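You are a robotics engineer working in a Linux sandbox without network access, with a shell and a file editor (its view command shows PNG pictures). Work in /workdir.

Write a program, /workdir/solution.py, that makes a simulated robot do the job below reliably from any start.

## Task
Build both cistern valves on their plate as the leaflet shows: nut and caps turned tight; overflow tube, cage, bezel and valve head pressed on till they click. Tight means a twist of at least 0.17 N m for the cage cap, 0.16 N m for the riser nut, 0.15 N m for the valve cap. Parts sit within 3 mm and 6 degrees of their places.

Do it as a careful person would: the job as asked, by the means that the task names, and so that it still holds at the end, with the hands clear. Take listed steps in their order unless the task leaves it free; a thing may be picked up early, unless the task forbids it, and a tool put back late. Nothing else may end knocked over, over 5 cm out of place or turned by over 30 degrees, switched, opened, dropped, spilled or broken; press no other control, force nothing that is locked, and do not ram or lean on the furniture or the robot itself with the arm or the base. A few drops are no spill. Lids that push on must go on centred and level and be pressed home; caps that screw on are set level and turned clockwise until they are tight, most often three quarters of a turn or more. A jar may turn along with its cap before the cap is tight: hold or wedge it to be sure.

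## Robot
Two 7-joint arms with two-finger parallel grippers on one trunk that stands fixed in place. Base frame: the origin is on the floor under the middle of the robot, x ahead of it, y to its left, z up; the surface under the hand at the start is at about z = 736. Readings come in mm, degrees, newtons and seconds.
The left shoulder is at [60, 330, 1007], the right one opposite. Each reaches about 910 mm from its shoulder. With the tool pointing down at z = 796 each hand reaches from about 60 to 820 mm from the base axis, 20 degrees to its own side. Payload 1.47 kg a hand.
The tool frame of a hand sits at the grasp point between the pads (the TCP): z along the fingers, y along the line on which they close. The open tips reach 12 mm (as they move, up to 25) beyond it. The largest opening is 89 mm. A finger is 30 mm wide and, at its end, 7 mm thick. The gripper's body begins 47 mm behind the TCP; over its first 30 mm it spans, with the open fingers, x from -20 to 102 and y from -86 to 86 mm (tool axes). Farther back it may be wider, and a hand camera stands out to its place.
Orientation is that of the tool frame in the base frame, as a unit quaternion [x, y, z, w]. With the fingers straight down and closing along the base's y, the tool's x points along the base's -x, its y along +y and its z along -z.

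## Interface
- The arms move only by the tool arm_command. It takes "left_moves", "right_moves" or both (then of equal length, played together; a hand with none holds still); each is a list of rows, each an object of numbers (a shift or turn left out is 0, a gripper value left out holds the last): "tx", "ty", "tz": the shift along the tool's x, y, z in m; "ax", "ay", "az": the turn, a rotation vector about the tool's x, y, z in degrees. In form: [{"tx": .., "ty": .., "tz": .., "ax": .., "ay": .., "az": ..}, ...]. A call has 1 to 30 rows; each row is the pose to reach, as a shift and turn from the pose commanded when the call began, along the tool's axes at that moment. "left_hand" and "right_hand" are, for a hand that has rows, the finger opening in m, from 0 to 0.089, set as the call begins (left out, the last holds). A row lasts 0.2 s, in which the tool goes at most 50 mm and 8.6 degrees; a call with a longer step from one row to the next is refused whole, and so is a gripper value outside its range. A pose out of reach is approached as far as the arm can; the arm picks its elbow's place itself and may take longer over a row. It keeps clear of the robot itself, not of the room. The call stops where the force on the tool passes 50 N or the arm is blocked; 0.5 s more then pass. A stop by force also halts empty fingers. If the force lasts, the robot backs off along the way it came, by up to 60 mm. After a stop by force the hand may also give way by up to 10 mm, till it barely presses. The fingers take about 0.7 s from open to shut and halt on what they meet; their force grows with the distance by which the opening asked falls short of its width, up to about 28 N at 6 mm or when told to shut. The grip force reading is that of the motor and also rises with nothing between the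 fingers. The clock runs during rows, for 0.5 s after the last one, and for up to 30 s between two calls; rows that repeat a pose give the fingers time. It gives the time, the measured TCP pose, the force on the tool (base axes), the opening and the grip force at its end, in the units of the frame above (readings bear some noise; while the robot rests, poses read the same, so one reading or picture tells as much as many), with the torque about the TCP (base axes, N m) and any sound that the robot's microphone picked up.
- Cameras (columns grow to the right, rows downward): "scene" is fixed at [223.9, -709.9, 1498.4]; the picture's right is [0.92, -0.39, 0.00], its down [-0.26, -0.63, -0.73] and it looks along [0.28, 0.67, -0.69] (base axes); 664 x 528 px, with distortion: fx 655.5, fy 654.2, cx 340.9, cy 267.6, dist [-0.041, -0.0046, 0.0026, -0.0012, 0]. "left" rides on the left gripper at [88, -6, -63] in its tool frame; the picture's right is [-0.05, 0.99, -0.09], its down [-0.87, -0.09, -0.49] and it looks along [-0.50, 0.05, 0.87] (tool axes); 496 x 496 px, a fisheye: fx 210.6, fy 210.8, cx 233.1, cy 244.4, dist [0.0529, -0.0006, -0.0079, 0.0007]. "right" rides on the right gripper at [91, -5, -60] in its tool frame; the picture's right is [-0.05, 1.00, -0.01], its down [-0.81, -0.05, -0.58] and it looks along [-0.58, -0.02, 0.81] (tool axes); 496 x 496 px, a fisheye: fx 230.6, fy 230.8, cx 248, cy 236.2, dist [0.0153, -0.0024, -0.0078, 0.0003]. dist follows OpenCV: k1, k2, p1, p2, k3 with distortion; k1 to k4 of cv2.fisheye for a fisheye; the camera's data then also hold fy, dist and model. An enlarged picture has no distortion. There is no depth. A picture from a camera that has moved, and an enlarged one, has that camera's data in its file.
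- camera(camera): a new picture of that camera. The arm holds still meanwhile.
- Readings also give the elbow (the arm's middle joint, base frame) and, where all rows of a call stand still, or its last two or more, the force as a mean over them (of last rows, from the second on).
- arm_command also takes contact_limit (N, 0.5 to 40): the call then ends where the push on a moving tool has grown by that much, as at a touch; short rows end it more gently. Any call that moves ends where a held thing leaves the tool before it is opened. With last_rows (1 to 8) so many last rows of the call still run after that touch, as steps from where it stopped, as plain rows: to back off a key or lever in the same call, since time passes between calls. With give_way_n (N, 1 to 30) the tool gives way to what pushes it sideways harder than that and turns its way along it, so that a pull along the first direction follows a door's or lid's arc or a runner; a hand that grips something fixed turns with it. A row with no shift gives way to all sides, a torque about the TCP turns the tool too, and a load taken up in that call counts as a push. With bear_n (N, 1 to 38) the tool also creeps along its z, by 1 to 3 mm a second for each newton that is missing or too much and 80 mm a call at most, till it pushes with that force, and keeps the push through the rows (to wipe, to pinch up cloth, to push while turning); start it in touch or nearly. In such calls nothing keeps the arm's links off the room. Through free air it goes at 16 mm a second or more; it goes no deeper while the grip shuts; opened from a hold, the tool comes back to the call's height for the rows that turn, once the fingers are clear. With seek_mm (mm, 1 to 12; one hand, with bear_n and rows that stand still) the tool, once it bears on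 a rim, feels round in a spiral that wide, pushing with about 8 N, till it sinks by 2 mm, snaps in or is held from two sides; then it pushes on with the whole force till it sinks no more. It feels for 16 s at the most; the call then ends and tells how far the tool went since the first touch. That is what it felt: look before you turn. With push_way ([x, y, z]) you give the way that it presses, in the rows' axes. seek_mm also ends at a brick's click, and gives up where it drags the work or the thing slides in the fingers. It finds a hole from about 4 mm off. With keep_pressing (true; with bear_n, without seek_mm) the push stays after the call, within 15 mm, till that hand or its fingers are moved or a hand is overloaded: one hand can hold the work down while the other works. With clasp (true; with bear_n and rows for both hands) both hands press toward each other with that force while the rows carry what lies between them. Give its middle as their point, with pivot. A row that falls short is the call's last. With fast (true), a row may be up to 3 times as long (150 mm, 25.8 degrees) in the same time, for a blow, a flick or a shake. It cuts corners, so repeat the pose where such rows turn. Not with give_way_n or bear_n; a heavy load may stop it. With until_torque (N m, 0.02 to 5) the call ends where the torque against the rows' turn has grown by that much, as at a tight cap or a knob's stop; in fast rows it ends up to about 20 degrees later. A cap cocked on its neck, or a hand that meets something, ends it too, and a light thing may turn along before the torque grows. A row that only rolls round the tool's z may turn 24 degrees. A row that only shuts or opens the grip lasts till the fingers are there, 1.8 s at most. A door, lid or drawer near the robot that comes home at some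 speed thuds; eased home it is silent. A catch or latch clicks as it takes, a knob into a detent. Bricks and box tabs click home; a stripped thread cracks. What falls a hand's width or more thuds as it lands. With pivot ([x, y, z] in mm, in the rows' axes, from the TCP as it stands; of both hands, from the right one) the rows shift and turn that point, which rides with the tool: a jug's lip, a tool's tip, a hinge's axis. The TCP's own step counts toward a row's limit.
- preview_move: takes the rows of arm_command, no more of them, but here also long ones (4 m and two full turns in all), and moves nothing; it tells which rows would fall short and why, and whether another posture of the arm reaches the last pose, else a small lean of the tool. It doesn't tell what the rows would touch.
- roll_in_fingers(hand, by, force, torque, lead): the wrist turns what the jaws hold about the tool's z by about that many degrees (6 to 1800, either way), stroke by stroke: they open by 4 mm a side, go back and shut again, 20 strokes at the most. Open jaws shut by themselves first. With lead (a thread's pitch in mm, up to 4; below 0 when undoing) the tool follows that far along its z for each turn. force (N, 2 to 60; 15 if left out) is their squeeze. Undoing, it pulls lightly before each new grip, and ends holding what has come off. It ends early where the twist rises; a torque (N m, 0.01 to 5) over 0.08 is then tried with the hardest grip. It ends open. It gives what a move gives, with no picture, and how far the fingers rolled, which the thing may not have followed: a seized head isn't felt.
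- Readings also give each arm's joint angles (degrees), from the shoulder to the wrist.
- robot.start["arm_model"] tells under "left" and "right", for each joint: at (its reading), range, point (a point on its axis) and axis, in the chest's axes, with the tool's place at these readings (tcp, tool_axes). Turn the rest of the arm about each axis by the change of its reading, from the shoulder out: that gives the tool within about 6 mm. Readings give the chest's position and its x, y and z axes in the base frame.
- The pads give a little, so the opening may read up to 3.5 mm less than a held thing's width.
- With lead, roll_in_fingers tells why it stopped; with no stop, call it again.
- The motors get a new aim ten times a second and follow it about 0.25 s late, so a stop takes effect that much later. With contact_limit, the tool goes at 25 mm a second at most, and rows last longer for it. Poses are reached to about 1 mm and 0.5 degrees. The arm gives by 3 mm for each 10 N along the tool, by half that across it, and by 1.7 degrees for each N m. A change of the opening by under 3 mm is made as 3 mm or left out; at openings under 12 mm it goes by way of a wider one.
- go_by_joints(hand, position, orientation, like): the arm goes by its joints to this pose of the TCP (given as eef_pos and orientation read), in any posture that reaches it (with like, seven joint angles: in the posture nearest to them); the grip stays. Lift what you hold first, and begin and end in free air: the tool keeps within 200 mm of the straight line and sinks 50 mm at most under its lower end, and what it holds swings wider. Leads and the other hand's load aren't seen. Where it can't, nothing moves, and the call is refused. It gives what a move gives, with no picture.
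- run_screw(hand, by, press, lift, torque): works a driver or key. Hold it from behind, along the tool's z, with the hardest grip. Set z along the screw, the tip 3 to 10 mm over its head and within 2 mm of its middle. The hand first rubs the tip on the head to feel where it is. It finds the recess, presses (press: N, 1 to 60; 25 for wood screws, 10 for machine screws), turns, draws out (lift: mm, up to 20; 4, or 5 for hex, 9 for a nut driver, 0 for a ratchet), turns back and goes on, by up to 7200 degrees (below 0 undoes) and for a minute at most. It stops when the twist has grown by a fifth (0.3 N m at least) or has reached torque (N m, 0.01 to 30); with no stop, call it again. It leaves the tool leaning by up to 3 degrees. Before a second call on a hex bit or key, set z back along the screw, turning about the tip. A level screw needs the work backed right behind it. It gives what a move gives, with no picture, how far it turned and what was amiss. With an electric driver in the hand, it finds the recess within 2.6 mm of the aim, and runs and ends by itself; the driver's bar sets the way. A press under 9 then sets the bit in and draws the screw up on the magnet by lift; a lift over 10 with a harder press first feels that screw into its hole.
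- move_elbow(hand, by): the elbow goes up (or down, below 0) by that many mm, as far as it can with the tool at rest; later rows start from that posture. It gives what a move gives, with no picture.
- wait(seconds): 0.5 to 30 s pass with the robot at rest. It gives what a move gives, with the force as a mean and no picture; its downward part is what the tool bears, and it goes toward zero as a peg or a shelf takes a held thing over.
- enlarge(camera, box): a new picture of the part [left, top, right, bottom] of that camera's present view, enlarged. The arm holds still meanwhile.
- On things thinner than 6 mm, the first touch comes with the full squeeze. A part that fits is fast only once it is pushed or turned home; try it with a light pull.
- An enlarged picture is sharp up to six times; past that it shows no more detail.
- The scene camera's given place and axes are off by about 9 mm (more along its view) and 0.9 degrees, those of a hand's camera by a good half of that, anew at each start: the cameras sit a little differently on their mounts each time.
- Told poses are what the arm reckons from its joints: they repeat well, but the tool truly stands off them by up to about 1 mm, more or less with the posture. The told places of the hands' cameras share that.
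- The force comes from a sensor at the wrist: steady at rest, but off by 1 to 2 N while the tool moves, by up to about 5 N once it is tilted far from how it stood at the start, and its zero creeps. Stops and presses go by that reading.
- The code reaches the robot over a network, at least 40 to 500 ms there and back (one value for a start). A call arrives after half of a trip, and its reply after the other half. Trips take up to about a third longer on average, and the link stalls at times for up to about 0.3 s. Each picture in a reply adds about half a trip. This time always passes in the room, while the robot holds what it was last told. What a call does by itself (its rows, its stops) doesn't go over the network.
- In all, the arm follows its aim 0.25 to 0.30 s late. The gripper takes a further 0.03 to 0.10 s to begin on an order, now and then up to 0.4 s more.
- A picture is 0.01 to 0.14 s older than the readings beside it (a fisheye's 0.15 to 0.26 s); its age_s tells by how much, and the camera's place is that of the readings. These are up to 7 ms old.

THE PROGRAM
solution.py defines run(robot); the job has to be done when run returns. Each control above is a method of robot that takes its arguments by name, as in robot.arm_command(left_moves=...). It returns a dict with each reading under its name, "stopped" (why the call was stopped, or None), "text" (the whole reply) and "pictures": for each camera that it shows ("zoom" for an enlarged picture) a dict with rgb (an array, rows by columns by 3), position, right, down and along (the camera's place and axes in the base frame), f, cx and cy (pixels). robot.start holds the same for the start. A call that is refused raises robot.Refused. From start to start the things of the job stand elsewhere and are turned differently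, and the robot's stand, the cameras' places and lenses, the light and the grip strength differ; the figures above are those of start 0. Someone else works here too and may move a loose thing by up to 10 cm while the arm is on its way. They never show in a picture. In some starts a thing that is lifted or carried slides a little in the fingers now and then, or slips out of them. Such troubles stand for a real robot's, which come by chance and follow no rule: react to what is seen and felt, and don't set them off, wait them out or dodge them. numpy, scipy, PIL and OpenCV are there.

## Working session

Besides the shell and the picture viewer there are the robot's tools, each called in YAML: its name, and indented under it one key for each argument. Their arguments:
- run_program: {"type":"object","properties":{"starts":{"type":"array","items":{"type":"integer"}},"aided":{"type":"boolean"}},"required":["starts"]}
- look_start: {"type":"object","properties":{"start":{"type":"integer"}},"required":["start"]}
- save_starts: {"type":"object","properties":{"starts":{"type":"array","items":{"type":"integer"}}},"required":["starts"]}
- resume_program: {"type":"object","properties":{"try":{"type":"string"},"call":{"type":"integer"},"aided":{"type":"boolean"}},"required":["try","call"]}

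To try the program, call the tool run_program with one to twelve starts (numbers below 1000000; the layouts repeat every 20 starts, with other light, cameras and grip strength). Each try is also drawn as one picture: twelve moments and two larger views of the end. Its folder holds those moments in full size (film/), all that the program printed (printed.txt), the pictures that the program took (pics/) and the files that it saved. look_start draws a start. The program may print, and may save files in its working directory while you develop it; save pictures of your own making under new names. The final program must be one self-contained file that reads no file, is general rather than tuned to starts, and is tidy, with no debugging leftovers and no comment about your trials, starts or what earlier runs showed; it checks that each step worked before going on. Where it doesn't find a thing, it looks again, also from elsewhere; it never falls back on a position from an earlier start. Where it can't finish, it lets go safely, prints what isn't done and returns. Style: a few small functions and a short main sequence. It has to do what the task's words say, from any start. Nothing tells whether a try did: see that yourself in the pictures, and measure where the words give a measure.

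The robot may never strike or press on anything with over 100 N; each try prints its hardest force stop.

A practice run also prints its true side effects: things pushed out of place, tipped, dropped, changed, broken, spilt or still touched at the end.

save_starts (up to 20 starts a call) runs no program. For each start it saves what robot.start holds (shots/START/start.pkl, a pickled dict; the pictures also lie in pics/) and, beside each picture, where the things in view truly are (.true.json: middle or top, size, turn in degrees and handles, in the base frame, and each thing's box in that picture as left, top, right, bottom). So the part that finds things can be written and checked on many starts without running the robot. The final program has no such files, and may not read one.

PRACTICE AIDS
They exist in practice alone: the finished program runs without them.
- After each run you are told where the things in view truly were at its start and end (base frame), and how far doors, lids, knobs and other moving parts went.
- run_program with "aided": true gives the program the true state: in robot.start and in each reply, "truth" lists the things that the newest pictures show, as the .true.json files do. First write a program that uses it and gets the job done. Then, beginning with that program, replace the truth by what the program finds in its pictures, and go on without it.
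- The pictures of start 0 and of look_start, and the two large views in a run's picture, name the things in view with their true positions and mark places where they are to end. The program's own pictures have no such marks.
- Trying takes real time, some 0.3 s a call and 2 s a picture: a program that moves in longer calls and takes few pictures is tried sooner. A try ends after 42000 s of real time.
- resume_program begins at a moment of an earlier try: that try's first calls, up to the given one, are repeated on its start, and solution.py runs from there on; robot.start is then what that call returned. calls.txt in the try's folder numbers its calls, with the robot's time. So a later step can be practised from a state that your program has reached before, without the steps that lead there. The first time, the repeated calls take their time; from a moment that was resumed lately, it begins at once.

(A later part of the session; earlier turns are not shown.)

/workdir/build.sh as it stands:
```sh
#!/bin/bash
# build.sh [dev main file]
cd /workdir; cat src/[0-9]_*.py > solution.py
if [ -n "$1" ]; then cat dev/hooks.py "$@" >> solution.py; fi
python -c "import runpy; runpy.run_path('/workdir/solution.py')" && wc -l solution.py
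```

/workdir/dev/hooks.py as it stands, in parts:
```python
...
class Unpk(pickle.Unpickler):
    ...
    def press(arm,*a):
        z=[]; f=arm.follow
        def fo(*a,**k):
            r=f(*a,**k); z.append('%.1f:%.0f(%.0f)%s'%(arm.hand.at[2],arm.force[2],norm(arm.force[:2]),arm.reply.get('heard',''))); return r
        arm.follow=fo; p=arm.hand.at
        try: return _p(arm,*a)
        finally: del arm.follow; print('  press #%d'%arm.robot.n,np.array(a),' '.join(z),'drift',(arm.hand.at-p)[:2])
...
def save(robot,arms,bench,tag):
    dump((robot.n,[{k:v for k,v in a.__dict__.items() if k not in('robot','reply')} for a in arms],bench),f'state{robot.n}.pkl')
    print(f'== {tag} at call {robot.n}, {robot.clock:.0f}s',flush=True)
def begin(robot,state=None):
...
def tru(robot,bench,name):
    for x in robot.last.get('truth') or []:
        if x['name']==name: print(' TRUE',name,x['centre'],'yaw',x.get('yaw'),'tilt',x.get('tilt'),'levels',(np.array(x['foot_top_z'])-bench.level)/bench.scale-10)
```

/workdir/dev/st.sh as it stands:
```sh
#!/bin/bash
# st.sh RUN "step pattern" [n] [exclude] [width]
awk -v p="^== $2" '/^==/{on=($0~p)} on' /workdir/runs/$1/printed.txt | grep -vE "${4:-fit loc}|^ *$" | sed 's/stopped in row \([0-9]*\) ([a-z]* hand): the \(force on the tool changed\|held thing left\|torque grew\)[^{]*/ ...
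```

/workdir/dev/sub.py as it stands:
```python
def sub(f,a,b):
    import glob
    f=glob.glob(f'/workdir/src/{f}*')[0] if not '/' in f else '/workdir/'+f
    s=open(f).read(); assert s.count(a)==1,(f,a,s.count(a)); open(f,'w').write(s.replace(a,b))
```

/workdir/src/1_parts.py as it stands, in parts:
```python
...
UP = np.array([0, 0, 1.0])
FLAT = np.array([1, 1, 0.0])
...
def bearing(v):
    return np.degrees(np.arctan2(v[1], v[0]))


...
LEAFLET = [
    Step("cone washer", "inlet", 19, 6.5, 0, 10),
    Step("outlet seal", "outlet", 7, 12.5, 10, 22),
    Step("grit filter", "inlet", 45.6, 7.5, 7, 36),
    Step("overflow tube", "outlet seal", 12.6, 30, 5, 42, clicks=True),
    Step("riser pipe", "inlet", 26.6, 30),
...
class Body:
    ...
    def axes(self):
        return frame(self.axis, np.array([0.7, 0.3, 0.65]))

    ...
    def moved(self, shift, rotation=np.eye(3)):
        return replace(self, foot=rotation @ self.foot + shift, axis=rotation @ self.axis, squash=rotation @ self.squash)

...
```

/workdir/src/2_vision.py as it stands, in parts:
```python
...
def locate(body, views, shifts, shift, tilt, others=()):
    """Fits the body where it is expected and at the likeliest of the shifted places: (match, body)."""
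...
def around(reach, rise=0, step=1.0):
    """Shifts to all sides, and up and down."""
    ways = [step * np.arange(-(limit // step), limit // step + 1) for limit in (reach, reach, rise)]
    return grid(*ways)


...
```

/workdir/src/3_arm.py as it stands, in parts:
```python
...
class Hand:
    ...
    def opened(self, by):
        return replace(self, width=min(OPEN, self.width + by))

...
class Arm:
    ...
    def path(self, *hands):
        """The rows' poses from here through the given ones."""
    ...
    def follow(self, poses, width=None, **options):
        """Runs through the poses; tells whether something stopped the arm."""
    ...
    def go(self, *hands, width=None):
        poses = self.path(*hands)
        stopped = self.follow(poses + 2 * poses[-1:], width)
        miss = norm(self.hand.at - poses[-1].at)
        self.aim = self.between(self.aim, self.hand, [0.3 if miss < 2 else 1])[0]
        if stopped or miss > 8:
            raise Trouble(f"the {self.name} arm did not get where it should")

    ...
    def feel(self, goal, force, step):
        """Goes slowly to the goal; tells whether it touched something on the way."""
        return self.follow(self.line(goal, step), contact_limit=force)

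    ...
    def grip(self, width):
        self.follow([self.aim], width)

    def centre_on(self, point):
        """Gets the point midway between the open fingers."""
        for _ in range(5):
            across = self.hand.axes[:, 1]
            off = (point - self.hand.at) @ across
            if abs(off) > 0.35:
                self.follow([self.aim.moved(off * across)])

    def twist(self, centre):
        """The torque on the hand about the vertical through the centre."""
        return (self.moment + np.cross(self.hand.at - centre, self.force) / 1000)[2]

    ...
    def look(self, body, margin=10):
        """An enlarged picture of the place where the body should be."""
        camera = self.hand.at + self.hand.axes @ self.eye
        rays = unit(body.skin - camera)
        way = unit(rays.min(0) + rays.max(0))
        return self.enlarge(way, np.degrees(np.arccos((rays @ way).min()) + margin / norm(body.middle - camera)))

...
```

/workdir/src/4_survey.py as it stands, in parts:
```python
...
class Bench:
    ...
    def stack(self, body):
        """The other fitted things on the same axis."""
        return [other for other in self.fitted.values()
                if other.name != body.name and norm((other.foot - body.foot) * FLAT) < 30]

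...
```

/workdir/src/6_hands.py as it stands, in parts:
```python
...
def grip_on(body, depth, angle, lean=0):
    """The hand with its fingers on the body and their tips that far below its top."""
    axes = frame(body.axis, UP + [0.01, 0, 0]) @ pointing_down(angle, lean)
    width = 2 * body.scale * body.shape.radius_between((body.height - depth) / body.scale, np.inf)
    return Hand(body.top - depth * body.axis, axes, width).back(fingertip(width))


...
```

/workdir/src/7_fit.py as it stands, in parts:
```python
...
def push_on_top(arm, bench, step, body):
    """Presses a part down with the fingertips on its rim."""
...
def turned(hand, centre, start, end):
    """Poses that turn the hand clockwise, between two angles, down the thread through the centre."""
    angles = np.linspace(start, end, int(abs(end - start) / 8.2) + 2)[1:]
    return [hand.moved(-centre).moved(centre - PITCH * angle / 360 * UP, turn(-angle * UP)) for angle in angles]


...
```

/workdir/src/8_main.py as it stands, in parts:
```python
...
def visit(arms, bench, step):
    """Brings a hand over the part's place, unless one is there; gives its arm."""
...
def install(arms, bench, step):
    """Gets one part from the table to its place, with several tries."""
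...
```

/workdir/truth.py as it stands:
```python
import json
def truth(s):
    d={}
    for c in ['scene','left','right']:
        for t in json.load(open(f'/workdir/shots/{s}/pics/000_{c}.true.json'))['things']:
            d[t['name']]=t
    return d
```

View /workdir/start0/pics/000_scene.png

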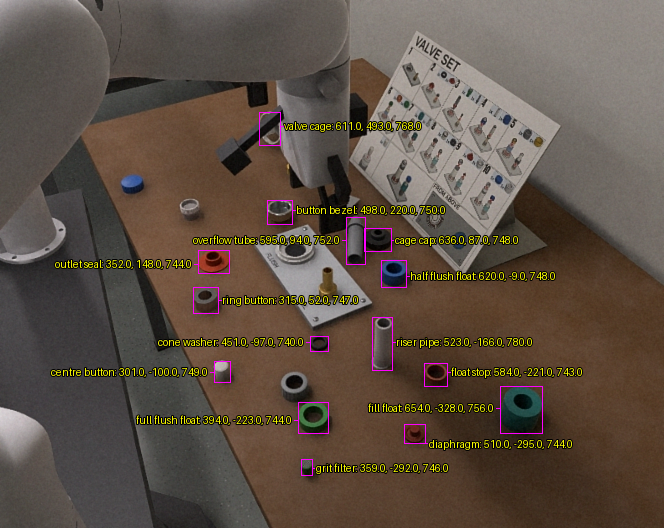

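```bash
cd /workdir && dev/st.sh 050_start5 "cage cap" 150 "fit loc|^stock|held|LOAD" 260 | tail -n +12
```

```text
 #1158 1400s arm_ r {'contact_limit': 3} 11 [557.0 -343.3 762.3] F [-0.1 0.7 0.4] M [-0.11 0.02 -0.03] w 67.9 0.0 row8 force on the tool changed 
 press #1160 [2. 751.66] 758.1:4(1) 758.2:0(1) drift [0.4 -0.1]
 TOUCH cage cap right 0.57 table -0.03 mount -9.65 lean 0
 #1162 1404s arm_ r {'right_hand': 0.0} 1 [556.6 -343.2 774.3] F [0.3 0.4 -0.2] M [-0.07 0.06 -0.03] w 53.0 28.3 
 close cage cap 53.6 -0.6
 measure valve cage right 0.75 col 0.8 [1. 0.05 0.35]
 #1184 1425s arm_ r {'contact_limit': 3} 1 [514.6 -3.7 913.2] F [-0.1 0.2 0.1] M [-0.11 0.03 -0.04] w 52.6 27.2 row1 force on the tool changed 
 lower #1184 [-4. 11.28 11.28 4.] 13.0<0.7> 12.9<0.2> 11.7<0.3> 10.4<0.3> 9.4<0.3> 9.1<0.7> 8.0<0.7> 6.5<0.4>0(1) 6.6<0.3> 5.7<0.2> 4.4<0.6> 3.6<0.4>0(1) end [-0.38 0.09]
 press #1187 [4. 901.58] 909.2:3(1) 909.2:6(3) 909.2:0(0) drift [0. 0.]
 put_on cage cap [-0.38 -0.34 3.64] low -4.0 rise 11.3
 after 0.82 col 0.4 [0.08 -0.42 2.76] right cage cap
 TRUE cage cap [514.0 -3.0 895.0] yaw -61.0 tilt 0 levels [122.93 147.13]
 strokes left [0. 0. 86.31] 180
 #1202 1449s arm_ l {'left_hand': 0.0} 1 [514.0 -4.4 913.9] F [-0.2 -0.2 0.2] M [0.05 0.02 0.01] w 53.4 27.7 {'heard': 'pop'}
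At the cage cap: a snap fit came loose.
 after 0.86 col 0.7 [0.09 0.16 4.07] left cage cap
 TRUE cage cap [514.0 -4.0 895.0] yaw -61.0 tilt 0 levels [122.93 147.13]
 after 0.86 col 0.5 [0.08 0.16 4.07] left cage cap
 TRUE cage cap [514.0 -4.0 895.0] yaw -61.0 tilt 0 levels [122.93 147.13]
 #1210 1462s arm_ l {'left_hand': 0.0} 1 [509.9 2.9 832.5] F [-0.2 -0.3 -0.2] M [0.02 0.01 0.03] w 53.4 27.7 
 #1218 1468s arm_ l {} 1 [509.7 3.3 832.1] F [-5.3 2.7 26.4] M [-0.07 0.22 0.01] w 53.4 28.0 {'heard': 'snap'}
 press #1219 [36. 821.91] 828.6:4(2) 828.6:6(2) 828.5:10(3) 828.5:14(6) 828.4:16(5) 828.3:19(4) 828.3:22(4) 828.2:26(6)snap 828.3:2(1) drift [-0.7 0.4]
 #1220 1470s arm_ l {'left_hand': 0.0677} 1 [508.8 3.4 831.7] F [0.0 -0.5 -0.1] M [0.04 0.04 0.04] w 67.5 0.1 
 strokes left [0. 0. 86.31] 180
 #1226 1481s arm_ l {'left_hand': 0.0} 1 [514.0 -4.3 915.7] F [-0.2 -0.3 0.2] M [0.03 0.02 0.01] w 53.4 28.1 {'heard': 'pop'}
At the cage cap: a snap fit came loose.
 after 0.84 col 0.6 [0.34 0.04 3.99] left cage cap
 TRUE cage cap [514.0 -4.0 895.0] yaw -60.0 tilt 0 levels [122.93 147.13]
 after 0.84 col 0.5 [0.34 0.02 4.] left cage cap
 TRUE cage cap [514.0 -4.0 895.0] yaw -60.0 tilt 0 levels [122.93 147.13]
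 #1233 1493s arm_ l {'left_hand': 0.0} 1 [509.7 3.0 833.4] F [-0.4 -0.5 0.2] M [0.05 0.0 0.06] w 53.4 27.3 
 #1238 1497s arm_ l {} 1 [509.6 3.3 833.3] F [-4.1 2.6 17.4] M [0.05 0.23 0.04] w 53.4 27.9 {'heard': 'snap'}
 press #1239 [36. 821.91] 829.5:4(2) 829.5:8(3) 829.4:10(3) 829.4:14(5) 829.4:17(5)snap 829.6:0(0) drift [-0.6 0.5]
 #1240 1499s arm_ l {'left_hand': 0.0677} 1 [509.2 3.5 833.6] F [0.3 -0.4 -0.2] M [0.0 0.06 0.0] w 67.5 0.1 
 strokes left [0. 0. 86.31] 180
 24:0.02(1) 48:-0.00(1) 72:0.01(1) 96:0.02(0) 120:-0.00(1) 144:-0.00(1) 168:0.05(1) 180:0.02(0)
 24:0.01(1) 48:0.02(1) 72:0.01(1) 96:0.05(1) 120:0.03(1) 144:0.05(2) 168:0.02(0) 180:0.04(0)
 #1275 1549s arm_ l {'left_hand': 0.0} 1 [513.9 -3.7 913.8] F [0.1 -0.6 -0.3] M [0.04 0.02 0.01] w 53.4 27.6 {'heard': 'pop'}
At the cage cap: a snap fit came loose.
 after 0.84 col 0.6 [-0.12 0.2 1.96] left cage cap
 TRUE cage cap [514.0 -4.0 893.0] yaw -60.0 tilt 0 levels [121.07 145.27]
 after 0.85 col 0.5 [-0.1 0.22 1.98] left cage cap
 TRUE cage cap [514.0 -4.0 893.0] yaw -60.0 tilt 0 levels [121.07 145.27]
 #1284 1562s arm_ l {'left_hand': 0.0} 1 [510.0 2.5 833.3] F [0.0 -0.6 -0.2] M [0.03 0.02 0.02] w 53.4 27.3 
 #1289 1566s arm_ l {} 1 [509.3 2.9 833.2] F [-4.4 1.8 17.9] M [0.03 0.26 -0.01] w 53.4 28.1 {'heard': 'snap'}
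 press #1290 [36. 821.91] 829.3:4(2) 829.3:7(3) 829.2:10(3) 829.2:14(3) 829.3:18(5)snap 829.4:-0(0) drift [-0.9 0.4]
 #1291 1569s arm_ l {'left_hand': 0.0677} 1 [509.1 2.8 833.3] F [0.2 -0.5 -0.3] M [0.01 0.04 0.01] w 67.5 0.0 
 strokes left [0. 0. 86.31] 180
 24:0.04(1) 48:0.03(2) 72:-0.00(0) 96:0.04(1) 120:0.04(1) 144:0.04(3) #1304 1588s arm_ l {'until_torque': np.float64(0.13)} 3 [512.9 -2.8 913.1] F [-0.1 -0.5 -0.1] M [0.07 0.02 0.01] w 53.4 27.7 {'heard': 'pop'}
 168:0.00(0)
At the cage cap: a snap fit came loose.
 after 0.28 col 0.6 [-0.36 0.3 0.36] left cage cap
 #1308 1595s arm_ l {'left_hand': 0.088} 1 [419.2 550.2 1004.1] F [0.3 -0.7 -0.4] M [0.09 0.06 0.01] w 87.8 0.1 
At the cage cap: the cage cap is nowhere to be seen.
 after 0.81 col 0.6 [-0.74 0.57 0.03] right cage cap
 TRUE cage cap [513.0 -3.0 892.0] yaw 133.0 tilt 0 levels [120.14 144.34]
 after 0.81 col 0.3 [-0.65 0.21 0.06] right cage cap
 TRUE cage cap [513.0 -3.0 892.0] yaw 133.0 tilt 0 levels [120.14 144.34]
 #1397 1715s arm_ r {'right_hand': 0.0} 1 [506.9 -7.4 833.0] F [0.1 -0.4 0.0] M [0.02 0.03 0.03] w 53.4 27.8 
 #1406 1722s arm_ r {} 1 [507.0 -7.3 832.5] F [-3.1 -3.5 29.1] M [0.11 0.04 0.12] w 53.4 27.9 {'heard': 'snap'}
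 press #1407 [36. 821.94] 829.0:4(1) 829.0:6(1) 828.9:10(3) 828.9:13(3) 828.9:17(4) 828.8:20(4) 828.7:23(3) 828.7:26(5) 828.5:29(5)snap 828.8:0(1) drift [-0.3 0.5]
 #1408 1725s arm_ r {'right_hand': 0.0677} 1 [507.7 -7.3 832.6] F [0.5 0.2 -0.3] M [-0.02 0.02 -0.02] w 67.5 0.1 
 strokes left [0. 0. 86.31] 180
 24:0.03(3) 48:0.03(2) 72:0.10(3) #1422 1747s arm_ l {'until_torque': np.float64(0.13)} 3 [513.9 -3.9 911.1] F [-0.8 -0.8 -0.1] M [0.07 0.06 -0.26] w 53.0 27.2 row3 torque grew 
 85:-0.27(1) 87:0.29(1) 89:0.30(1) 91:0.30(2) 93:0.31(3) #1427 1752s arm_ l {'until_torque': 0.33} 1 [513.7 -4.0 911.0] F [1.1 1.2 -0.2] M [0.02 0.05 0.1] w 53.0 27.4 row1 torque grew 
 94:0.09(2) 96:0.91(2)
 after 0.81 col 0.5 [-0.96 -0.56 1.44] left cage cap
 TRUE cage cap [514.0 -3.0 891.0] yaw 39.0 tilt 0 levels [120.14 143.41]
```

```bash
cd /workdir && dev/st.sh 050_start6 "riser nut" 34 "fit loc|^stock|held|LOAD" 400; echo; dev/st.sh 050_start2 "riser nut" 60 "fit loc|^stock|held|LOAD" 220 | tail -n +9
```

```text
== riser nut at call 449 618s
 grip right [717.51 -191.33 780.47] [-0. 0. 138.09] w 41.9 14
 measure riser nut right 0.70 col 0.2 [-0.44 1.09 -0.39]
 #460 644s arm_ r {'contact_limit': 3} 11 [716.3 -191.4 765.2] F [-0.2 -0.2 1.5] M [0.01 0.0 0.01] w 55.5 0.1 row10 force on the tool changed 
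 press #463 [2. 755.18] 760.8:3(1) 760.8:6(1) 760.9:1(1) drift [0.2 0.2]
 TOUCH riser nut right -0.24 table 0.13 mount -6.56 lean 0
 #465 650s arm_ r {'right_hand': 0.0} 1 [715.9 -190.9 784.3] F [0.1 -0.2 0.4] M [0.03 0.01 -0.01] w 41.4 27.7 
 close riser nut 41.9 -0.5
 measure riser pipe right 0.75 col 0.7 [0.08 1.41 0.09]
 lower #492 [28. 113.71 92.68 10.] 116.1<0.9> 115.1<1.1> 114.2<0.8> 113.1<1.2>1(0) 112.4<0.6> 111.4<0.7> 110.4<1.1>0(1) 109.2<0.7> 95.0<0.4> 94.0<0.9> 93.3<0.7> 93.3<0.5> 91.9<0.9> 90.8<0.6> 89.7<0.6> 88.7<0.5> 27.9<0.6> end [0.37 -0.58]
 put_on riser nut [-0.05 0.77 27.86] low 28.0 rise 113.7
 after 0.61 col 0.3 [0.25 -0.14 12.36] right riser nut
 strokes right [20. 34.64 116.83] 180
 24:-0.01(3) 48:0.04(4) #503 705s arm_ r {'until_torque': np.float64(0.13)} 3 [546.3 -9.6 804.4] F [-1.3 -1.1 0.2] M [0.2 0.01 0.07] w 42.2 27.0 row3 torque grew 
 72:0.12(3) 74:0.19(3) 76:0.20(2) 78:0.20(2) 80:0.17(1) 82:0.19(1) 84:0.20(1) 86:0.23(2) 88:0.24(1) 90:0.26(2) 92:0.32(1) 94:0.29(2) 96:0.28(1) 98:0.29(1) 100:0.32(0) 102:0.29(2) 104:0.35(1)
 #523 ['right: row 3 (row 3: joint 6 7 at its end (1 is at the shoulder); short by 22.0 mm and 1.0 degrees)'] [-39.3 28.3 14.7 57.0 173.5 -94.9 -175.8]
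 #524 untwist right [-38.2 -4.6 6.5 96.3 0.3 88.2 -0.4] None
 after 0.72 col 0.3 [-1.2 -0.93 12.54] left riser nut
The riser nut sits too high.
 grip right [547.2 -8.2 809.08] [37.42 -6.6 46.56] w 41.9 14
 measure riser nut right 0.41 col 0.2 [-0.2 -0.94 -0.29]
 #541 777s arm_ r {'right_hand': 0.0} 1 [546.7 -9.1 813.1] F [1.6 -4.2 0.4] M [0.23 0.03 0.05] w 41.4 27.5 
 close riser nut 41.9 -0.5
At the riser nut: the riser nut has slipped.
 spot [631.59 -411.46 774.74] [-6.62 -37.53 -1.9]
At the riser nut: the right arm was stopped on its way.
 grip left [652.12 296.88 779.59] [-0. 0. 3.2] w 41.9 14
 measure riser nut left 0.30 col 0.6 [-1.15 6.38 0.43]
At the riser nut: the riser nut is not where it was.
 grip left [653.51 298.41 779.76] [-0. 0. 3.05] w 41.9 14
 measure riser nut left 0.28 col 0.7 [-0.06 5.18 0.23]
At the riser nut: the riser nut is not where it was.
 grip left [653.55 298.49 779.72] [0. 0. 3.04] w 41.9 14
 measure riser nut left 0.28 col 0.7 [1.27 5.33 -0.12]

 measure riser pipe left 0.79 col 0.8 [1.02 -0.19 -0.59]
 lower #574 [30. 114.53 93.35 10.] 117.4<0.9> 116.4<0.7> 115.4<1.0> 114.3<0.7> 114.5<0.6> 113.1<0.7> 112.1<1.0> 111.3<0.7> 96.1<0.8> 95.2<0.3> 94.2<0.2>0(1) 93.1<0.4> 93.2<0.4> 92.0<1.0> 91.1<0.8> 89.9<0.9> 30.7<0.1>0(1)
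 put_on riser nut [-0.01 -0.04 30.7] low 30.0 rise 114.5
 after 0.68 col 0.3 [0.71 0.3 13.06] left riser nut
 strokes left [40. -0. 120.51] 110
 24:0.01(1) 48:0.00(1) 72:-0.09(2) 96:-0.08(1) 110:-0.04(2)
 24:0.06(0) 48:0.07(1) 72:-0.03(2) 96:-0.03(1) 110:-0.03(2)
 24:0.00(0) 48:0.04(1) 72:-0.08(1) 96:-0.07(2) 110:-0.07(1)
 24:0.11(5) 48:0.05(3) 72:-0.03(1) 96:-0.06(2) 110:-0.07(1)
 24:0.03(0) 48:-0.02(1) 72:-0.02(0) 96:-0.04(3) 110:-0.06(0)
 24:0.06(1) 48:0.02(1) 72:-0.11(2) 96:-0.10(2) 110:-0.10(1)
 24:0.04(3) 48:0.00(2) 72:0.03(1) 96:-0.10(3) 110:-0.07(2)
 24:0.08(5) 48:0.05(3) 72:-0.05(1) 96:-0.07(3) 110:-0.08(4)
 24:-0.02(2) 48:0.01(1) 72:-0.05(1) 96:-0.04(3) 110:-0.09(0)
 24:0.04(1) 48:0.08(1) 72:0.03(1) 96:-0.03(1) 110:-0.08(2)
 24:0.00(4) 48:-0.07(1) 72:-0.03(3) 96:-0.09(1) 110:-0.07(2)
 24:0.04(1) 48:0.01(1) 72:-0.09(1) 96:-0.08(1) 110:-0.07(1)
 24:-0.02(2) 48:-0.09(1) 72:-0.11(1) 96:-0.13(2) 110:-0.10(2)
 24:0.03(1) 48:0.02(1) 72:-0.02(1) 96:-0.08(1) 110:-0.07(1)
 24:0.01(1) 48:0.05(0) 72:-0.02(0) 96:-0.09(1) 110:-0.07(1)
 24:-0.01(1) 48:-0.03(1) 72:-0.08(1) 96:-0.10(1) 110:-0.11(2)
 24:0.05(4) 48:0.00(1) 72:-0.04(2) 96:-0.07(3) 110:-0.10(1)
 24:0.11(5) 26:0.06(1) 50:0.06(1) 74:0.01(2) 98:-0.05(2) 110:-0.02(4)
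 24:0.05(2) 48:0.08(1) 72:-0.03(2) 96:0.00(1) 110:0.01(3)
 #761 984s arm_ l {'until_torque': 0.13} 3 [496.0 72.0 791.1] F [1.4 -1.6 1.1] M [0.03 0.11 -0.01] w 42.3 27.6 row3 torque grew 
 17:-0.01(2) 19:0.36(2)
 after 0.68 col 0.2 [0.75 0.31 0.62] left riser nut
```

```bash
cd /workdir && sed -n 494,526p runs/050_start6/calls.txt | cut -c1-200; cat dev/m_x.py; cat dev/off0.py
```

```text
494 688.5 s arm_command
495 688.7 s enlarge
496 694.4 s arm_command
497 696.2 s arm_command
498 698.0 s arm_command
499 698.3 s enlarge
500 700.2 s arm_command
501 701.6 s arm_command
502 703.0 s arm_command
503 704.9 s arm_command
504 705.9 s arm_command
505 706.9 s arm_command
506 707.9 s arm_command
507 708.9 s arm_command
508 709.8 s arm_command
509 710.8 s arm_command
510 711.8 s arm_command
511 712.8 s arm_command
512 713.7 s arm_command
513 714.7 s arm_command
514 715.7 s arm_command
515 716.7 s arm_command
516 717.6 s arm_command
517 718.6 s arm_command
518 719.6 s arm_command
519 720.6 s arm_command
520 722.2 s arm_command
521 723.5 s arm_command
522 727.7 s arm_command
523 729.6 s arm_command
524 737.7 s go_by_joints
525 739.6 s arm_command
526 741.0 s arm_command
STATE='/workdir/runs/047_start0/state128.pkl'
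def run(robot):
    try:
        robot,arms,bench=begin(robot,STATE); robot.quiet=True
        step=LEAFLET[0]
        for dx,dy,R in [(0,1,0),(0,-1,0),(1.2,0,0),(-1.2,0,0),(0,1.7,0),(0,-1.7,0),(2,0,0),(-2,0,0)]:
            print('TRIAL',dx,dy,R)
            arm=fetch(arms,bench,step)
            home, post = bench.home(step), bench.fitted[step.post]
            rise = entry(bench, home)
            hover = approach(arm, bench, home)[1].moved((rise + 20) * UP)
            bench.recentre(measure(arm, bench, post, hover, 4, 0, bench.stack(post)))
            check_load(arm)
            home = bench.home(step)
            hand = carried(arm.hand, arm.load, home)
            hand=hand.moved(hand.axes@[dx,dy,0])
            arm.go(hand.moved((rise + 4.5) * UP))
            print('touched',lower(arm,hand,rise-6,rise)); base=arm.aim
            sees_load(arm); tru(robot,bench,step.name)
            arm.go(base.moved(20*UP))
            check_load(arm)
            set_down(arm,bench,arm)
    except Exception:
        print(robot.last['text']); traceback.print_exc(file=sys.stdout)
    finally: print(' '*4000)
# offline: load the old survey data as Views
import sys,glob,pickle; sys.path.insert(0,'/workdir')
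for f in sorted(glob.glob('/workdir/src/[0-9]_*.py')): exec(compile(open(f).read(),f,'exec'))
from truth import truth
import time
def old_views(s,level=740):
    o=pickle.load(open(glob.glob(f'/workdir/runs/0[01][09]_start{s}/survey.pkl')[0],'rb'))
    for d in o[:-1]:
        h=Hand(d['tp'],d['tR'],88.)
        yield mosaic([View(cv2.GaussianBlur(p['rgb'].astype('f'),(0,0),.8),np.array(p['position']),camera_axes(p),p['f'],np.array([p['cx'],p['cy']])-.5,h) for p in d['tiles']],level)
def old_case(s):
    z,sc,res=pickle.load(open('/workdir/dev/oldcal.pkl','rb'))[s]
    V=list(old_views(s))
    for i,v in enumerate(V):
        x=res[i//4]; v.eye=v.eye+x[:3]; v.axes=turn(x[3:])@v.axes; v.hand=v.hand.moved(x[:3])
    return z,sc,V
sys.path.insert(0,'/workdir/dev'); from view import tile
import warnings; warnings.simplefilter('ignore')
np.set_printoptions(precision=2,suppress=True,linewidth=200)
def show(v,bodies,at=None,rad=None,size=300,others=(),text=''):
    """crop of the view with outlines"""
    if at is None: c=np.array(v.image.shape[1::-1])/2-.5; h=c.max()
    else: c=v.project(at); h=rad*v.focal/((at-v.eye)@v.axes[:,2])
    k=size/2/h; M=np.array([[k,0,size/2-k*c[0]],[0,k,size/2-k*c[1]]])
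    im=cv2.warpAffine(np.nan_to_num(v.image),M,(size,size),flags=cv2.INTER_CUBIC)
    im=np.ascontiguousarray((255*(np.clip(im,0,255)/255)**.7).astype('u1')[...,::-1])
    for b in bodies:
        P,T,w=v.outline(b,others,32)
        for u,r in zip(v.project(P)@M[:,:2].T+M[:,2],w): cv2.circle(im,tuple((u*16).astype(int)),10,(0,255,0) if r==1 else (255,0,255),-1,cv2.LINE_AA,4)
    cv2.putText(im,text,(2,12),0,.42,(0,0,0),3); cv2.putText(im,text,(2,12),0,.42,(255,255,255),1)
    return im
```

```bash
cd /workdir && python - <<'E'
import sys; sys.path.insert(0,'dev')
from sub import sub
sub('1_','{"cone washer": 1.8, "outlet seal": 8, "diaphragm": 4}','{"cone washer": 1.8, "outlet seal": 8}')
E
cat > dev/m_x.py <<'E'
STATE='/workdir/runs/050_start6/state449.pkl'
def run(robot):
    try:
        robot,arms,bench=begin(robot,STATE); robot.quiet=True; robot.n=520
        step=LEAFLET[6]; arm=arms[1]; arm.aim=arm.hand
        home=bench.home(step); body=home.moved(12.4*UP)
        def st(t): print(t,'tw %.2f'%arm.twist(body.middle),arm.force,arm.moment,arm.hand.width,arm.reply['right_joint angles'])
        st('gripped')
        arm.grip(52); st('open')
        m,seen=locate(body,[arm.look(body)],around(3),(1.5,1,1),0,bench.stack(body)); tru(robot,bench,'riser nut'); tru(robot,bench,'riser pipe')
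        print([x for x in robot.last['truth']])
        for i in range(4):
            arm.follow(turned(arm.aim,seen.middle,0,-26)); st('back')
        for i in range(7):
            arm.follow(turned(arm.aim,seen.middle,0,24)); st('dry')
        arm.follow(turned(arm.aim,seen.middle,0,-60)); st('back')
        arm.grip(0); st('grip')
        for i in range(6):
            arm.follow(turned(arm.aim,seen.middle,0,12),until_torque=.4); st('wet')
        arm.look(body); tru(robot,bench,'riser nut')
    except Exception:
        print(robot.last['text']); traceback.print_exc(file=sys.stdout)
    finally: print(' '*4000)
E
./build.sh dev/m_x.py
```

```text
1609 solution.py
```

resume_program:
  try: "050_start6"
  call: 520
  aided: true

```text
start 6: the program ran to its end; ended at 753 s after 22 calls; force stops 0; side effects: fill collar is still touched; picture: runs/051_start6/film.png
truly, at the start (base frame, mm): outlet seal middle [649.0, 81.0, 752.0], turned 80.0 degrees; half flush float middle [339.0, 466.0, 756.0], turned -56.0 degrees; float spacer middle [433.0, -242.0, 752.0], turned 44.0 degrees; full flush float middle [468.0, 250.0, 752.0], turned -99.0 degrees; ring button middle [498.0, 327.0, 755.0], turned 92.0 degrees; centre button middle [375.0, 168.0, 757.0], turned 9.0 degrees; cone washer middle [517.0, -160.0, 747.0], turned -20.0 degrees; grit filter middle [355.0, -12.0, 754.0], turned -117.0 degrees; riser pipe middle [458.0, 80.0, 791.0], turned 164.0 degrees; float stop middle [646.0, -15.0, 750.0], turned -160.0 degrees; fill float middle [502.0, -306.0, 765.0], turned -179.0 degrees; diaphragm middle [566.0, 468.0, 751.0], turned 113.0 degrees; overflow tube middle [357.0, 254.0, 761.0], turned -160.0 degrees; valve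 cage middle [842.0, 349.0, 779.0], turned -24.0 degrees; cage cap middle [356.0, 360.0, 756.0], turned -159.0 degrees; button bezel middle [675.0, 174.0, 758.0], turned 44.0 degrees
truly, at the end (base frame, mm): outlet seal middle [552.0, 140.0, 771.0], turned 61.0 degrees; half flush float middle [552.0, 141.0, 812.0], turned -86.0 degrees; float spacer middle [433.0, -242.0, 752.0], turned 44.0 degrees; full flush float middle [468.0, 250.0, 752.0], turned -99.0 degrees; ring button middle [498.0, 327.0, 755.0], turned 92.0 degrees; centre button middle [375.0, 168.0, 757.0], turned 9.0 degrees; cone washer middle [549.0, 6.0, 778.0], turned 2.0 degrees; grit filter middle [549.0, 7.0, 814.0], turned -88.0 degrees; riser pipe middle [549.0, 6.0, 831.0], turned 149.0 degrees; float stop middle [646.0, -15.0, 750.0], turned -160.0 degrees; fill float middle [502.0, -306.0, 765.0], turned -179.0 degrees; diaphragm middle [566.0, 468.0, 751.0], turned 113.0 degrees; overflow tube middle [552.0, 140.0, 823.0], turned 26.0 degrees; valve cage middle [842.0, 349.0, 779.0], turned -24.0 degrees; cage cap middle [356.0, 360.0, 756.0], turned -159.0 degrees; button bezel middle [675.0, 174.0, 758.0], turned 44.0 degrees
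```

```bash
cd /workdir && grep -v '^ *$' runs/051*/printed.txt | cut -c1-900
```

```text
gripped tw 0.24 [ 1.  -2.1  0.4] [0.24 0.12 0.21] 52.4 [20.1, 28.2, 19.3, 113.2, 129.2, -1.1, -142.3]
open tw 0.24 [ 0.9 -2.2  0.5] [0.24 0.11 0.21] 52.4 [20.1, 28.2, 19.3, 113.2, 129.2, -1.1, -142.3]
  fit loc [522] 0.07 riser nut [545.45   2.67 773.35] ax[0. 0.] s1.073 [-2.99 -2.92  0.  ]
 TRUE riser pipe [549.0, 6.0, 831.0] yaw 149.0 tilt 0 levels [ 29.91 120.34]
[{'name': 'outlet seal', 'centre': [552.0, 140.0, 771.0], 'size': [60.0, 60.0, 18.0], 'yaw': 61.0, 'tilt': 0, 'foot_top_z': [762.0, 780.0]}, {'name': 'half flush float', 'centre': [552.0, 141.0, 812.0], 'size': [45.0, 45.0, 27.0], 'yaw': -86.0, 'tilt': 0, 'foot_top_z': [799.0, 825.0]}, {'name': 'float spacer', 'centre': [433.0, -242.0, 752.0], 'size': [37.0, 37.0, 18.0], 'yaw': 44.0, 'tilt': 0, 'foot_top_z': [743.0, 761.0]}, {'name': 'full flush float', 'centre': [468.0, 250.0, 752.0], 'size': [45.0, 45.0, 18.0], 'yaw': -99.0, 'tilt': 0, 'foot_top_z': [743.0, 761.0]}, {'name': 'ring button', 'centre': [498.0, 327.0, 755.0], 'size': [41.0, 41.0, 25.0], 'yaw': 92.0, 'tilt': 0, 'foot_top_z': [743.0, 768.0]}, {'name': 'centre button', 'centre': [375.0, 168.0, 757.0], 'size': [23.0, 23.0, 28.0], 'yaw': 9.0, 'tilt': 0, 'foot_top_z': [743.0, 771.0]}, {'name': 'cone washer', 'centre': [549.0, 6.
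back tw 0.11 [ 0.3 -2.3  0.3] [0.26 0.03 0.1 ] 52.4 [-4.1, 30.5, 37.1, 121.0, 64.2, 12.2, -108.7]
back tw -0.01 [ 0.  -1.5  0.2] [ 0.18 -0.03 -0.01] 52.4 [-3.1, 34.9, 29.3, 110.0, 40.5, 36.5, -110.8]
back tw -0.08 [-0.8 -0.3  0.1] [ 0.04 -0.12 -0.07] 52.4 [-0.5, 45.6, 26.9, 89.8, 23.2, 60.5, -117.3]
back tw -0.08 [-1.6  0.4  0.3] [ 0.03 -0.21 -0.07] 52.4 [6.4, 59.8, 26.9, 62.3, 9.4, 85.3, -127.2]
dry tw -0.10 [-0.7 -0.8  0.2] [ 0.09 -0.1  -0.09] 52.4 [-0.9, 46.6, 27.8, 88.3, 21.3, 61.9, -117.5]
dry tw -0.06 [-0.3 -1.6  0.5] [ 0.15 -0.07 -0.05] 52.4 [-3.2, 36.4, 28.9, 107.5, 37.6, 40.1, -111.3]
dry tw 0.12 [ 0.7 -2.  -0.2] [0.26 0.04 0.1 ] 52.4 [-4.5, 30.9, 35.2, 119.6, 56.9, 17.8, -107.5]
dry tw 0.22 [ 0.7 -2.4  0. ] [0.3  0.06 0.19] 52.4 [-21.4, 52.4, 69.8, 119.5, 76.2, -27.3, -118.6]
dry tw 0.25 [ 0.7 -2.4  0.3] [0.28 0.08 0.22] 52.4 [-13.1, 61.3, 71.9, 119.9, 62.1, -54.2, -86.9]
dry tw 0.20 [ 0.9 -1.9  0.6] [0.24 0.16 0.17] 52.4 [1.7, 65.8, 67.8, 107.7, 66.4, -72.2, -69.2]
dry tw 0.08 [2.5 0.8 0.3] [0.25 0.   0.09] 52.8 [18.3, 67.6, 58.2, 85.7, 79.9, -80.1, -58.6]
back tw 0.23 [ 0.7 -2.   0.3] [0.25 0.09 0.2 ] 52.4 [-15.6, 50.3, 66.1, 123.9, 62.2, -35.7, -91.1]
grip tw 0.29 [-1.8 -1.8  0.7] [0.24 0.08 0.29] 42.2 [-15.6, 50.1, 66.1, 124.0, 62.4, -35.4, -90.9]
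wet tw 0.32 [-3.8  0.8  2.2] [ 0.05 -0.02  0.36] 42.2 [-9.8, 53.9, 66.0, 121.7, 62.3, -48.0, -80.4]
wet tw 0.27 [-1.7  3.2  1.1] [0.19 0.13 0.32] 42.2 [-2.4, 56.0, 63.7, 116.8, 65.5, -57.2, -71.8]
wet tw 0.26 [-2.1  5.1  0.9] [0.11 0.1  0.34] 42.2 [4.7, 59.5, 62.2, 109.0, 69.9, -66.1, -66.0]
wet tw 0.16 [-1.3  6.2  1.1] [0.33 0.22 0.25] 42.2 [12.1, 62.8, 59.7, 98.5, 75.7, -72.8, -61.9]
wet tw 0.13 [ 0.  10.8  0.5] [0.22 0.18 0.28] 42.2 [19.4, 67.0, 57.4, 85.4, 80.8, -79.2, -59.1]
wet tw 0.06 [ 1.6 14.   0.6] [0.07 0.19 0.26] 42.2 [28.8, 69.8, 50.4, 68.7, 89.7, -82.0, -58.5]
```

```bash
cd /workdir && cat > dev/m_x.py <<'E'
STATE='/workdir/runs/050_start5/state124.pkl'
def run(robot):
    try:
        robot,arms,bench=begin(robot,STATE); robot.quiet=True
        step=LEAFLET[11]
        install(arms,bench,step)
        save(robot,arms,bench,'caged')
        cage=bench.fitted['valve cage']; arm=visit(arms,bench,step)
        hand=grip_on(cage,30,bearing(arm.hand.axes[:,0]))
        for push,way in [(0,0),(15,0),(0,1),(15,1),(0,0),(8,0)]:
            arm.go(hand.opened(10).moved(10*UP),width=hand.width+10); arm.feel(hand,3,3)
            arm.centre_on(cage.middle); F=arm.force; S=arm.strain; c=arm.clicks
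            arm.grip(0); print('TRIAL',push,way,'closed',arm.force-F,arm.strain-S,arm.clicks-c)
            for _ in range(20):
                if (arm.force-F)[2]>=push-1: break
                arm.follow([arm.aim.moved(0.15*(arm.strain-S)*FLAT-1.0*UP)])
            base=arm.aim
            for i in range(14):
                if arm.clicks<c: break
                arm.follow([arm.aim.moved(0.25*hand.axes[:,way])]); print('  ',(arm.force-F),(arm.strain-S)[:2],arm.clicks-c)
            arm.follow([base])
            if arm.clicks<c: arm.press(30,arm.hand.at[2]-5)
            arm.grip(hand.width+10); arm.go(hand.moved(70*UP))
            if arm.clicks<c: push_on_top(arm,bench,step,cage)
    except Exception:
        print(robot.last['text']); traceback.print_exc(file=sys.stdout)
    finally: print(' '*4000)
E
./build.sh dev/m_x.py
```

```text
1613 solution.py
```

resume_program:
  try: "050_start5"
  call: 124
  aided: true

```text
start 5: the program ran to its end; ended at 412 s after 250 calls; force stops 1, the hardest at 85 N; side effects: none; picture: runs/052_start5/film.png
truly, at the start (base frame, mm): outlet seal middle [533.0, 129.0, 752.0], turned -153.0 degrees; half flush float middle [397.0, 85.0, 756.0], turned 148.0 degrees; float spacer middle [541.0, 370.0, 752.0], turned -80.0 degrees; full flush float middle [375.0, -247.0, 752.0], turned 143.0 degrees; ring button middle [492.0, 261.0, 755.0], turned 78.0 degrees; centre button middle [732.0, 258.0, 757.0], turned 27.0 degrees; cone washer middle [336.0, -113.0, 747.0], turned 177.0 degrees; grit filter middle [641.0, -75.0, 754.0], turned 11.0 degrees; riser pipe middle [378.0, 0.0, 791.0], turned 64.0 degrees; float stop middle [394.0, -303.0, 750.0], turned 3.0 degrees; fill float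 middle [459.0, -252.0, 765.0], turned -107.0 degrees; diaphragm middle [368.0, -520.0, 751.0], turned -155.0 degrees; overflow tube middle [644.0, -188.0, 761.0], turned -21.0 degrees; valve cage middle [611.0, 259.0, 779.0], turned 96.0 degrees; cage cap middle [617.0, -454.0, 756.0], turned 152.0 degrees; button bezel middle [341.0, 240.0, 758.0], turned 8.0 degrees
truly, at the end (base frame, mm): outlet seal middle [533.0, 129.0, 752.0], turned -153.0 degrees; half flush float middle [397.0, 85.0, 756.0], turned 148.0 degrees; float spacer middle [541.0, 370.0, 752.0], turned -80.0 degrees; full flush float middle [375.0, -247.0, 752.0], turned 143.0 degrees; ring button middle [492.0, 261.0, 755.0], turned 78.0 degrees; centre button middle [732.0, 258.0, 757.0], turned 27.0 degrees; cone washer middle [336.0, -113.0, 747.0], turned 177.0 degrees; grit filter middle [641.0, -75.0, 754.0], turned 11.0 degrees; riser pipe middle [378.0, 0.0, 791.0], turned 64.0 degrees; float stop middle [394.0, -303.0, 750.0], turned 3.0 degrees; fill float middle [459.0, -252.0, 765.0], turned -107.0 degrees; diaphragm middle [368.0, -520.0, 751.0], turned -155.0 degrees; overflow tube middle [644.0, -188.0, 761.0], turned -21.0 degrees; valve cage middle [514.0, -3.0, 827.0], turned -9.0 degrees; cage cap middle [617.0, -454.0, 756.0], turned 152.0 degrees; button bezel middle [341.0, 240.0, 758.0], turned 8.0 degrees
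```

```bash
cd /workdir && dev/st.sh 052_start5 caged 100 "lower" 130
```

```text
== caged at call 219 275s
TRIAL 0 0 closed [-0.6 -0.5 2.4] [-0.6 -0.5 2.4] 0
 [-0.6 -0.5 2.3] [-0.6 -0.43] 0
 [-0.6 -0.6 2.4] [-0.6 -0.67] 0
 [-0.5 -0.5 2.3] [-0.43 -0.5] 0
 [-2.3 -2.4 3.1] [-2.37 -2.47] 0
 [-2.3 -2.3 3.2] [-2.37 -2.37] 0
 [-2.3 -2.4 3.2] [-2.23 -2.6] 0
 [-2.4 -2.3 3.3] [-2.33 -2.5] 0
 [-2.3 -2.4 3.3] [-2.17 -2.6] 0
 [-5.3 -3.7 4.1] [-5.23 -3.9] 0
 [-5.4 -3.8 4.3] [-5.27 -3.8] 0
 [-5.4 -3.8 4.3] [-5.27 -3.93] 0
 [-5.2 -3.7 4.3] [-4.87 -3.7] 0
 [-5.1 -3.6 4.3] [-4.7 -3.6] 0
 [-5.1 -3.6 4.3] [-4.63 -3.6] 0
TRIAL 15 0 closed [0. -0.3 0.2] [0. -0.57 0.2] 0
 [-2.2 -2. 14.9] [-1.8 -1.8] 0
 [-3.7 -1.7 15.4] [-3.37 -1.37] 0
 [-5.4 -3.6 16.2] [-5.27 -3.47] 0
 [-5.4 -3.7 16.2] [-5.2 -3.7] 0
 [-5.4 -3.5 16.2] [-5.2 -3.3] 0
 [-5.4 -3.6 16.2] [-5.07 -3.47] 0
 [-5.4 -3.5 16.3] [-5.2 -3.3] 0
 [-7.4 -5.4 17.4] [-7.13 -4.93] 0
 [-7.1 -5.3 17.2] [-6.77 -4.9] 0
 [-7.1 -5.3 17.1] [-6.77 -4.83] 0
 [-8.8 -5.1 17.5] [-8.53 -4.63] 0
 [-8.8 -5.2 17.6] [-8.4 -4.6] 0
 [-8.8 -5.2 17.6] [-8.33 -4.67] 0
 [-8.7 -5.2 17.7] [-8.23 -4.67] 0
TRIAL 0 1 closed [2.4 -0.9 0.] [2.53 -1.1 0.] 0
 [2.4 -0.9 -0.1] [2.4 -1.17] 0
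 [2.4 -0.8 -0.1] [2.47 -0.87] 0
 [0.7 -0.5 -0.1] [0.63 -0.63] 0
 [0.4 -0.4 -0.1] [0.47 -0.6] 0
 [0.4 -0.2 -0.1] [0.47 -0.33] 0
 [0.3 -0.2 0.] [0.43 -0.33] 0
 [0.2 -0.1 -0.2] [0.2 -0.23] 0
 [-1.6 0. 0.3] [-1.6 -0.33] 0
 [-2.3 0.7 0.1] [-2.23 0.5] 0
 [-0.6 2.6 -0.1] [-0.4 2.53] 0
 [-0.6 2.6 -0.1] [-0.4 2.53] 0
 [-0.6 2.6 -0.2] [-0.47 2.53] 0
 [-0.6 2.7 -0.2] [-0.47 2.7] 0
 [-2.1 2.9 -0.2] [-2.17 2.83] 0
TRIAL 15 1 closed [0.3 -0.3 0.2] [0.5 -0.43 0.2] 0
 [-3.3 -1.7 15.2] [-2.63 -1.37] 0
 [-3. -1.7 15.] [-2.27 -1.43] 0
 [-3.1 -1.7 15.1] [-2.43 -1.5] 0
 [-3.1 -1.7 15.1] [-2.43 -1.43] 0
 [-3.2 -1.7 15.1] [-2.6 -1.43] 0
 [-3.1 -1.7 15.1] [-2.5 -1.43] 0
 [-2.9 0.3 14.6] [-2.3 0.7] 0
 [-3.1 0.3 14.6] [-2.57 0.7] 0
 [-3.1 0.4 14.6] [-2.63 0.87] 0
 [-3.1 0.3 14.6] [-2.57 0.7] 0
 [-3.1 0.2 14.7] [-2.63 0.53] 0
 [-3.1 0.2 14.5] [-2.63 0.53] 0
 [-4.5 0.7 14.9] [-4.17 1.17] 0
 [-4.3 0.7 14.9] [-3.9 1.1] 0
TRIAL 0 0 closed [-0.1 -0.1 0.2] [0.03 -0.23 0.2] 0
 [0. 0.1 0.2] [0.2 0.1] 0
 [-0.2 0.1 0.2] [-0.13 0.1] 0
 [-0.1 0.1 0.1] [0.03 0.1] 0
 [-0.1 0.1 0.1] [0.03 0.1] 0
 [-0.2 0.2 0.1] [-0.2 0.27] 0
 [-3.4 -1.5 1.3] [-3.6 -1.57] 0
 [-3.3 -1.4 1.2] [-3.37 -1.47] 0
 [-3.3 -1.4 1.3] [-3.37 -1.47] 0
 [-3.3 -1.4 1.3] [-3.37 -1.47] 0
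 [-3.2 -1.5 1.3] [-3.13 -1.7] 0
 [-3.2 -1.4 1.2] [-3.2 -1.4] 0
 [-5. -3.3 2.] [-5. -3.5] 0
 [-4.8 -3.1 2.1] [-4.67 -3.1] 0
 [-4.9 -3. 2.1] [-4.83 -2.93] 0
TRIAL 8 0 closed [2.4 -0.8 -0.2] [2.47 -0.8 -0.2] 0
 [-2.2 -2.6 7.3] [-1.6 -2.27] 0
 [-2.3 -2.6 7.2] [-1.77 -2.27] 0
 [-2.2 -2.6 7.3] [-1.6 -2.33] 0
 [-2.3 -2.7 7.2] [-1.77 -2.5] 0
 [-4.1 -4.5 8.1] [-3.7 -4.43] 0
 [-4.1 -4.5 8.2] [-3.63 -4.43] 0
 [-4.1 -4.4 8.1] [-3.63 -4.27] 0
 [-3.9 -4.3 8.1] [-3.3 -4.17] 0
 [-3.9 -4.4 8.2] [-3.1 -4.4] 0
 [-3.9 -4.5 8.2] [-3.1 -4.57] 0
 [-7.1 -6. 9.3] [-6.37 -6.] 0
 [-7.2 -6. 9.4] [-6.53 -6.] 0
 [-7. -6. 9.3] [-6.2 -6.] 0
 [-7.2 -5.9 9.3] [-6.6 -5.9] 0
```

```bash
cd /workdir && grep -v '^ *$' runs/052_start5/printed.txt | awk '/^== caged/{exit} {print}' | grep -v "fit loc" | sed 's/  */ /g' | cut -c1-420 | tail -32
```

```text
 grip left [608.92 290.34 778.05] [-47.11 -4.41 -79.74] w 53.7 14
 measure valve cage left 0.60 col 0.3 [ 0.97 -0.16 0.51]
 close valve cage 53.7 -0.3
 LOAD valve cage left 0.50 [ 0.25 -0.21 0.33]
 held [71.46 0.24 61.99] [-47.01 0.06] [([-0.9, -0.6, -2.8], 102)] q [-25.0, 34.2, 15.3, 106.1, 47.2, 57.9, -128.0]
 spot [439.92 187.45 833.24] [-6.23 54.78 26.98]
 #142 190s arm_ l {'contact_limit': 3} 16 [440.1, 187.8, 837.3] F [-0.4, -0.2, 0.3] M [0.04, 0.0, -0.04] w 53.4 27.5 stopped in row 11 (left hand): the force on the tool changed by as much as 
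 grip left [430.45 186.16 838.87] [0. 0. 1.22] w 53.7 14
 measure valve cage left 0.71 col 0.9 [ 0.49 -0.62 -0.4 ]
 close valve cage 53.7 -0.3
 LOAD valve cage left 0.64 [ 0.24 -0.29 0.31]
 held [-0.64 0.24 99.84] [0.14 0.18] [([0.1, -0.8, -3.5], 0)] q [7.1, -6.0, 14.2, 140.4, 2.0, 45.5, 0.0]
 measure seat left 0.56 col 0.6 [ 0.68 -1.5 -0.34]
 LOAD valve cage left 0.55 [-0.12 0.26 0.31]
 held [-0.39 0.13 99.54] [0.01 0.22] [([0.3, -0.3, -4.6], 0)] q [18.3, 23.4, 20.7, 100.4, -9.6, 57.8, 7.8]
 #175 228s arm_ l {'contact_limit': 3} 1 [513.6, -4.2, 864.7] F [-0.1, 0.0, 0.0] M [0.02, -0.01, -0.02] w 53.4 27.6 stopped in row 1 (left hand): the force on the tool changed by as much as w 
 lower #175 [-4. 8.11 8.11 2. ] 10.3<0.2> 9.1<0.3> 8.9<0.8> 7.8<0.3> 6.4<0.1> 6.3<0.1> 4.7<0.1> 4.6<0.1> 3.1<0.3>0(1) 1.9<0.2> 1.7<0.1> 1.2<0.3> end [0.15 0.27]
 press #187 [ 28. 855.63] 860.7:3(1) 860.8:6(1) 860.8:10(2) 860.7:12(2) 860.7:14(3) 860.7:16(3) 860.6:19(4) 860.5:21(4) 860.3:23(3) 859.9:25(2) 852.4:17(1) 852.7:1(1) drift [0.3 0.3]
 put_on valve cage [ 0.8 0.01 -6.91] low -4.0 rise 8.1
 after 0.72 col 0.9 [1.18 0.24 1.11] right valve cage
 TRUE valve cage [513.0, -3.0, 828.0] yaw -8.0 tilt 0 levels [ 14.04 131.31]
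 lower #202 [-6. 0. -2.] 2.5<0.7> 2.2<0.9> 1.3<0.5> -0.3<0.5> -0.7<0.3>2(1) -0.7<0.1>4(1) end [ 0.11 -0.05]
 #212 268s arm_ r {} 1 [513.7, -5.0, 914.3] F [-0.1, -3.6, 27.7] M [-0.27, 0.17, -0.03] w 33.5 5.0 {'heard': 'snap'}
 #213 270s arm_ r {} 7 [514.0, -5.1, 914.4] F [0.9, -0.7, 2.5] M [0.04, 0.1, 0.0] w 35.9 0.0 stopped in row 7 (right hand): the held thing left the tool; the commanded 
 press #214 [ 46. 906.37] 911.5:6(1) 911.5:9(1) 911.4:12(2) 911.1:14(2) 911.0:17(2) 910.9:19(3) 911.1:19(3) 911.4:24(3) 911.1:26(3) 910.3:28(4)snap 910.4:1(1) drift [ 0.9 -1.2]
 #215 272s arm_ r {} 4 [515.0, -4.4, 914.7] F [-1.9, -2.5, 5.0] M [0.01, 0.19, 0.02] w 33.5 0.6 stopped in row 3 (right hand): the force on the tool passed its limit at 85 {'stops so far': '1, the hardest at 85 N'}
At the valve cage: the right arm did not get where it should.
 after 0.68 col 0.9 [ 0.94 -0.22 -0.53] right valve cage
 TRUE valve cage [514.0, -3.0, 827.0] yaw -9.0 tilt 0 levels [ 13.11 130.38]
 after 0.67 col 0.9 [ 0.91 -0.2 -0.53] right valve cage
 TRUE valve cage [514.0, -3.0, 827.0] yaw -9.0 tilt 0 levels [ 13.11 130.38]
```

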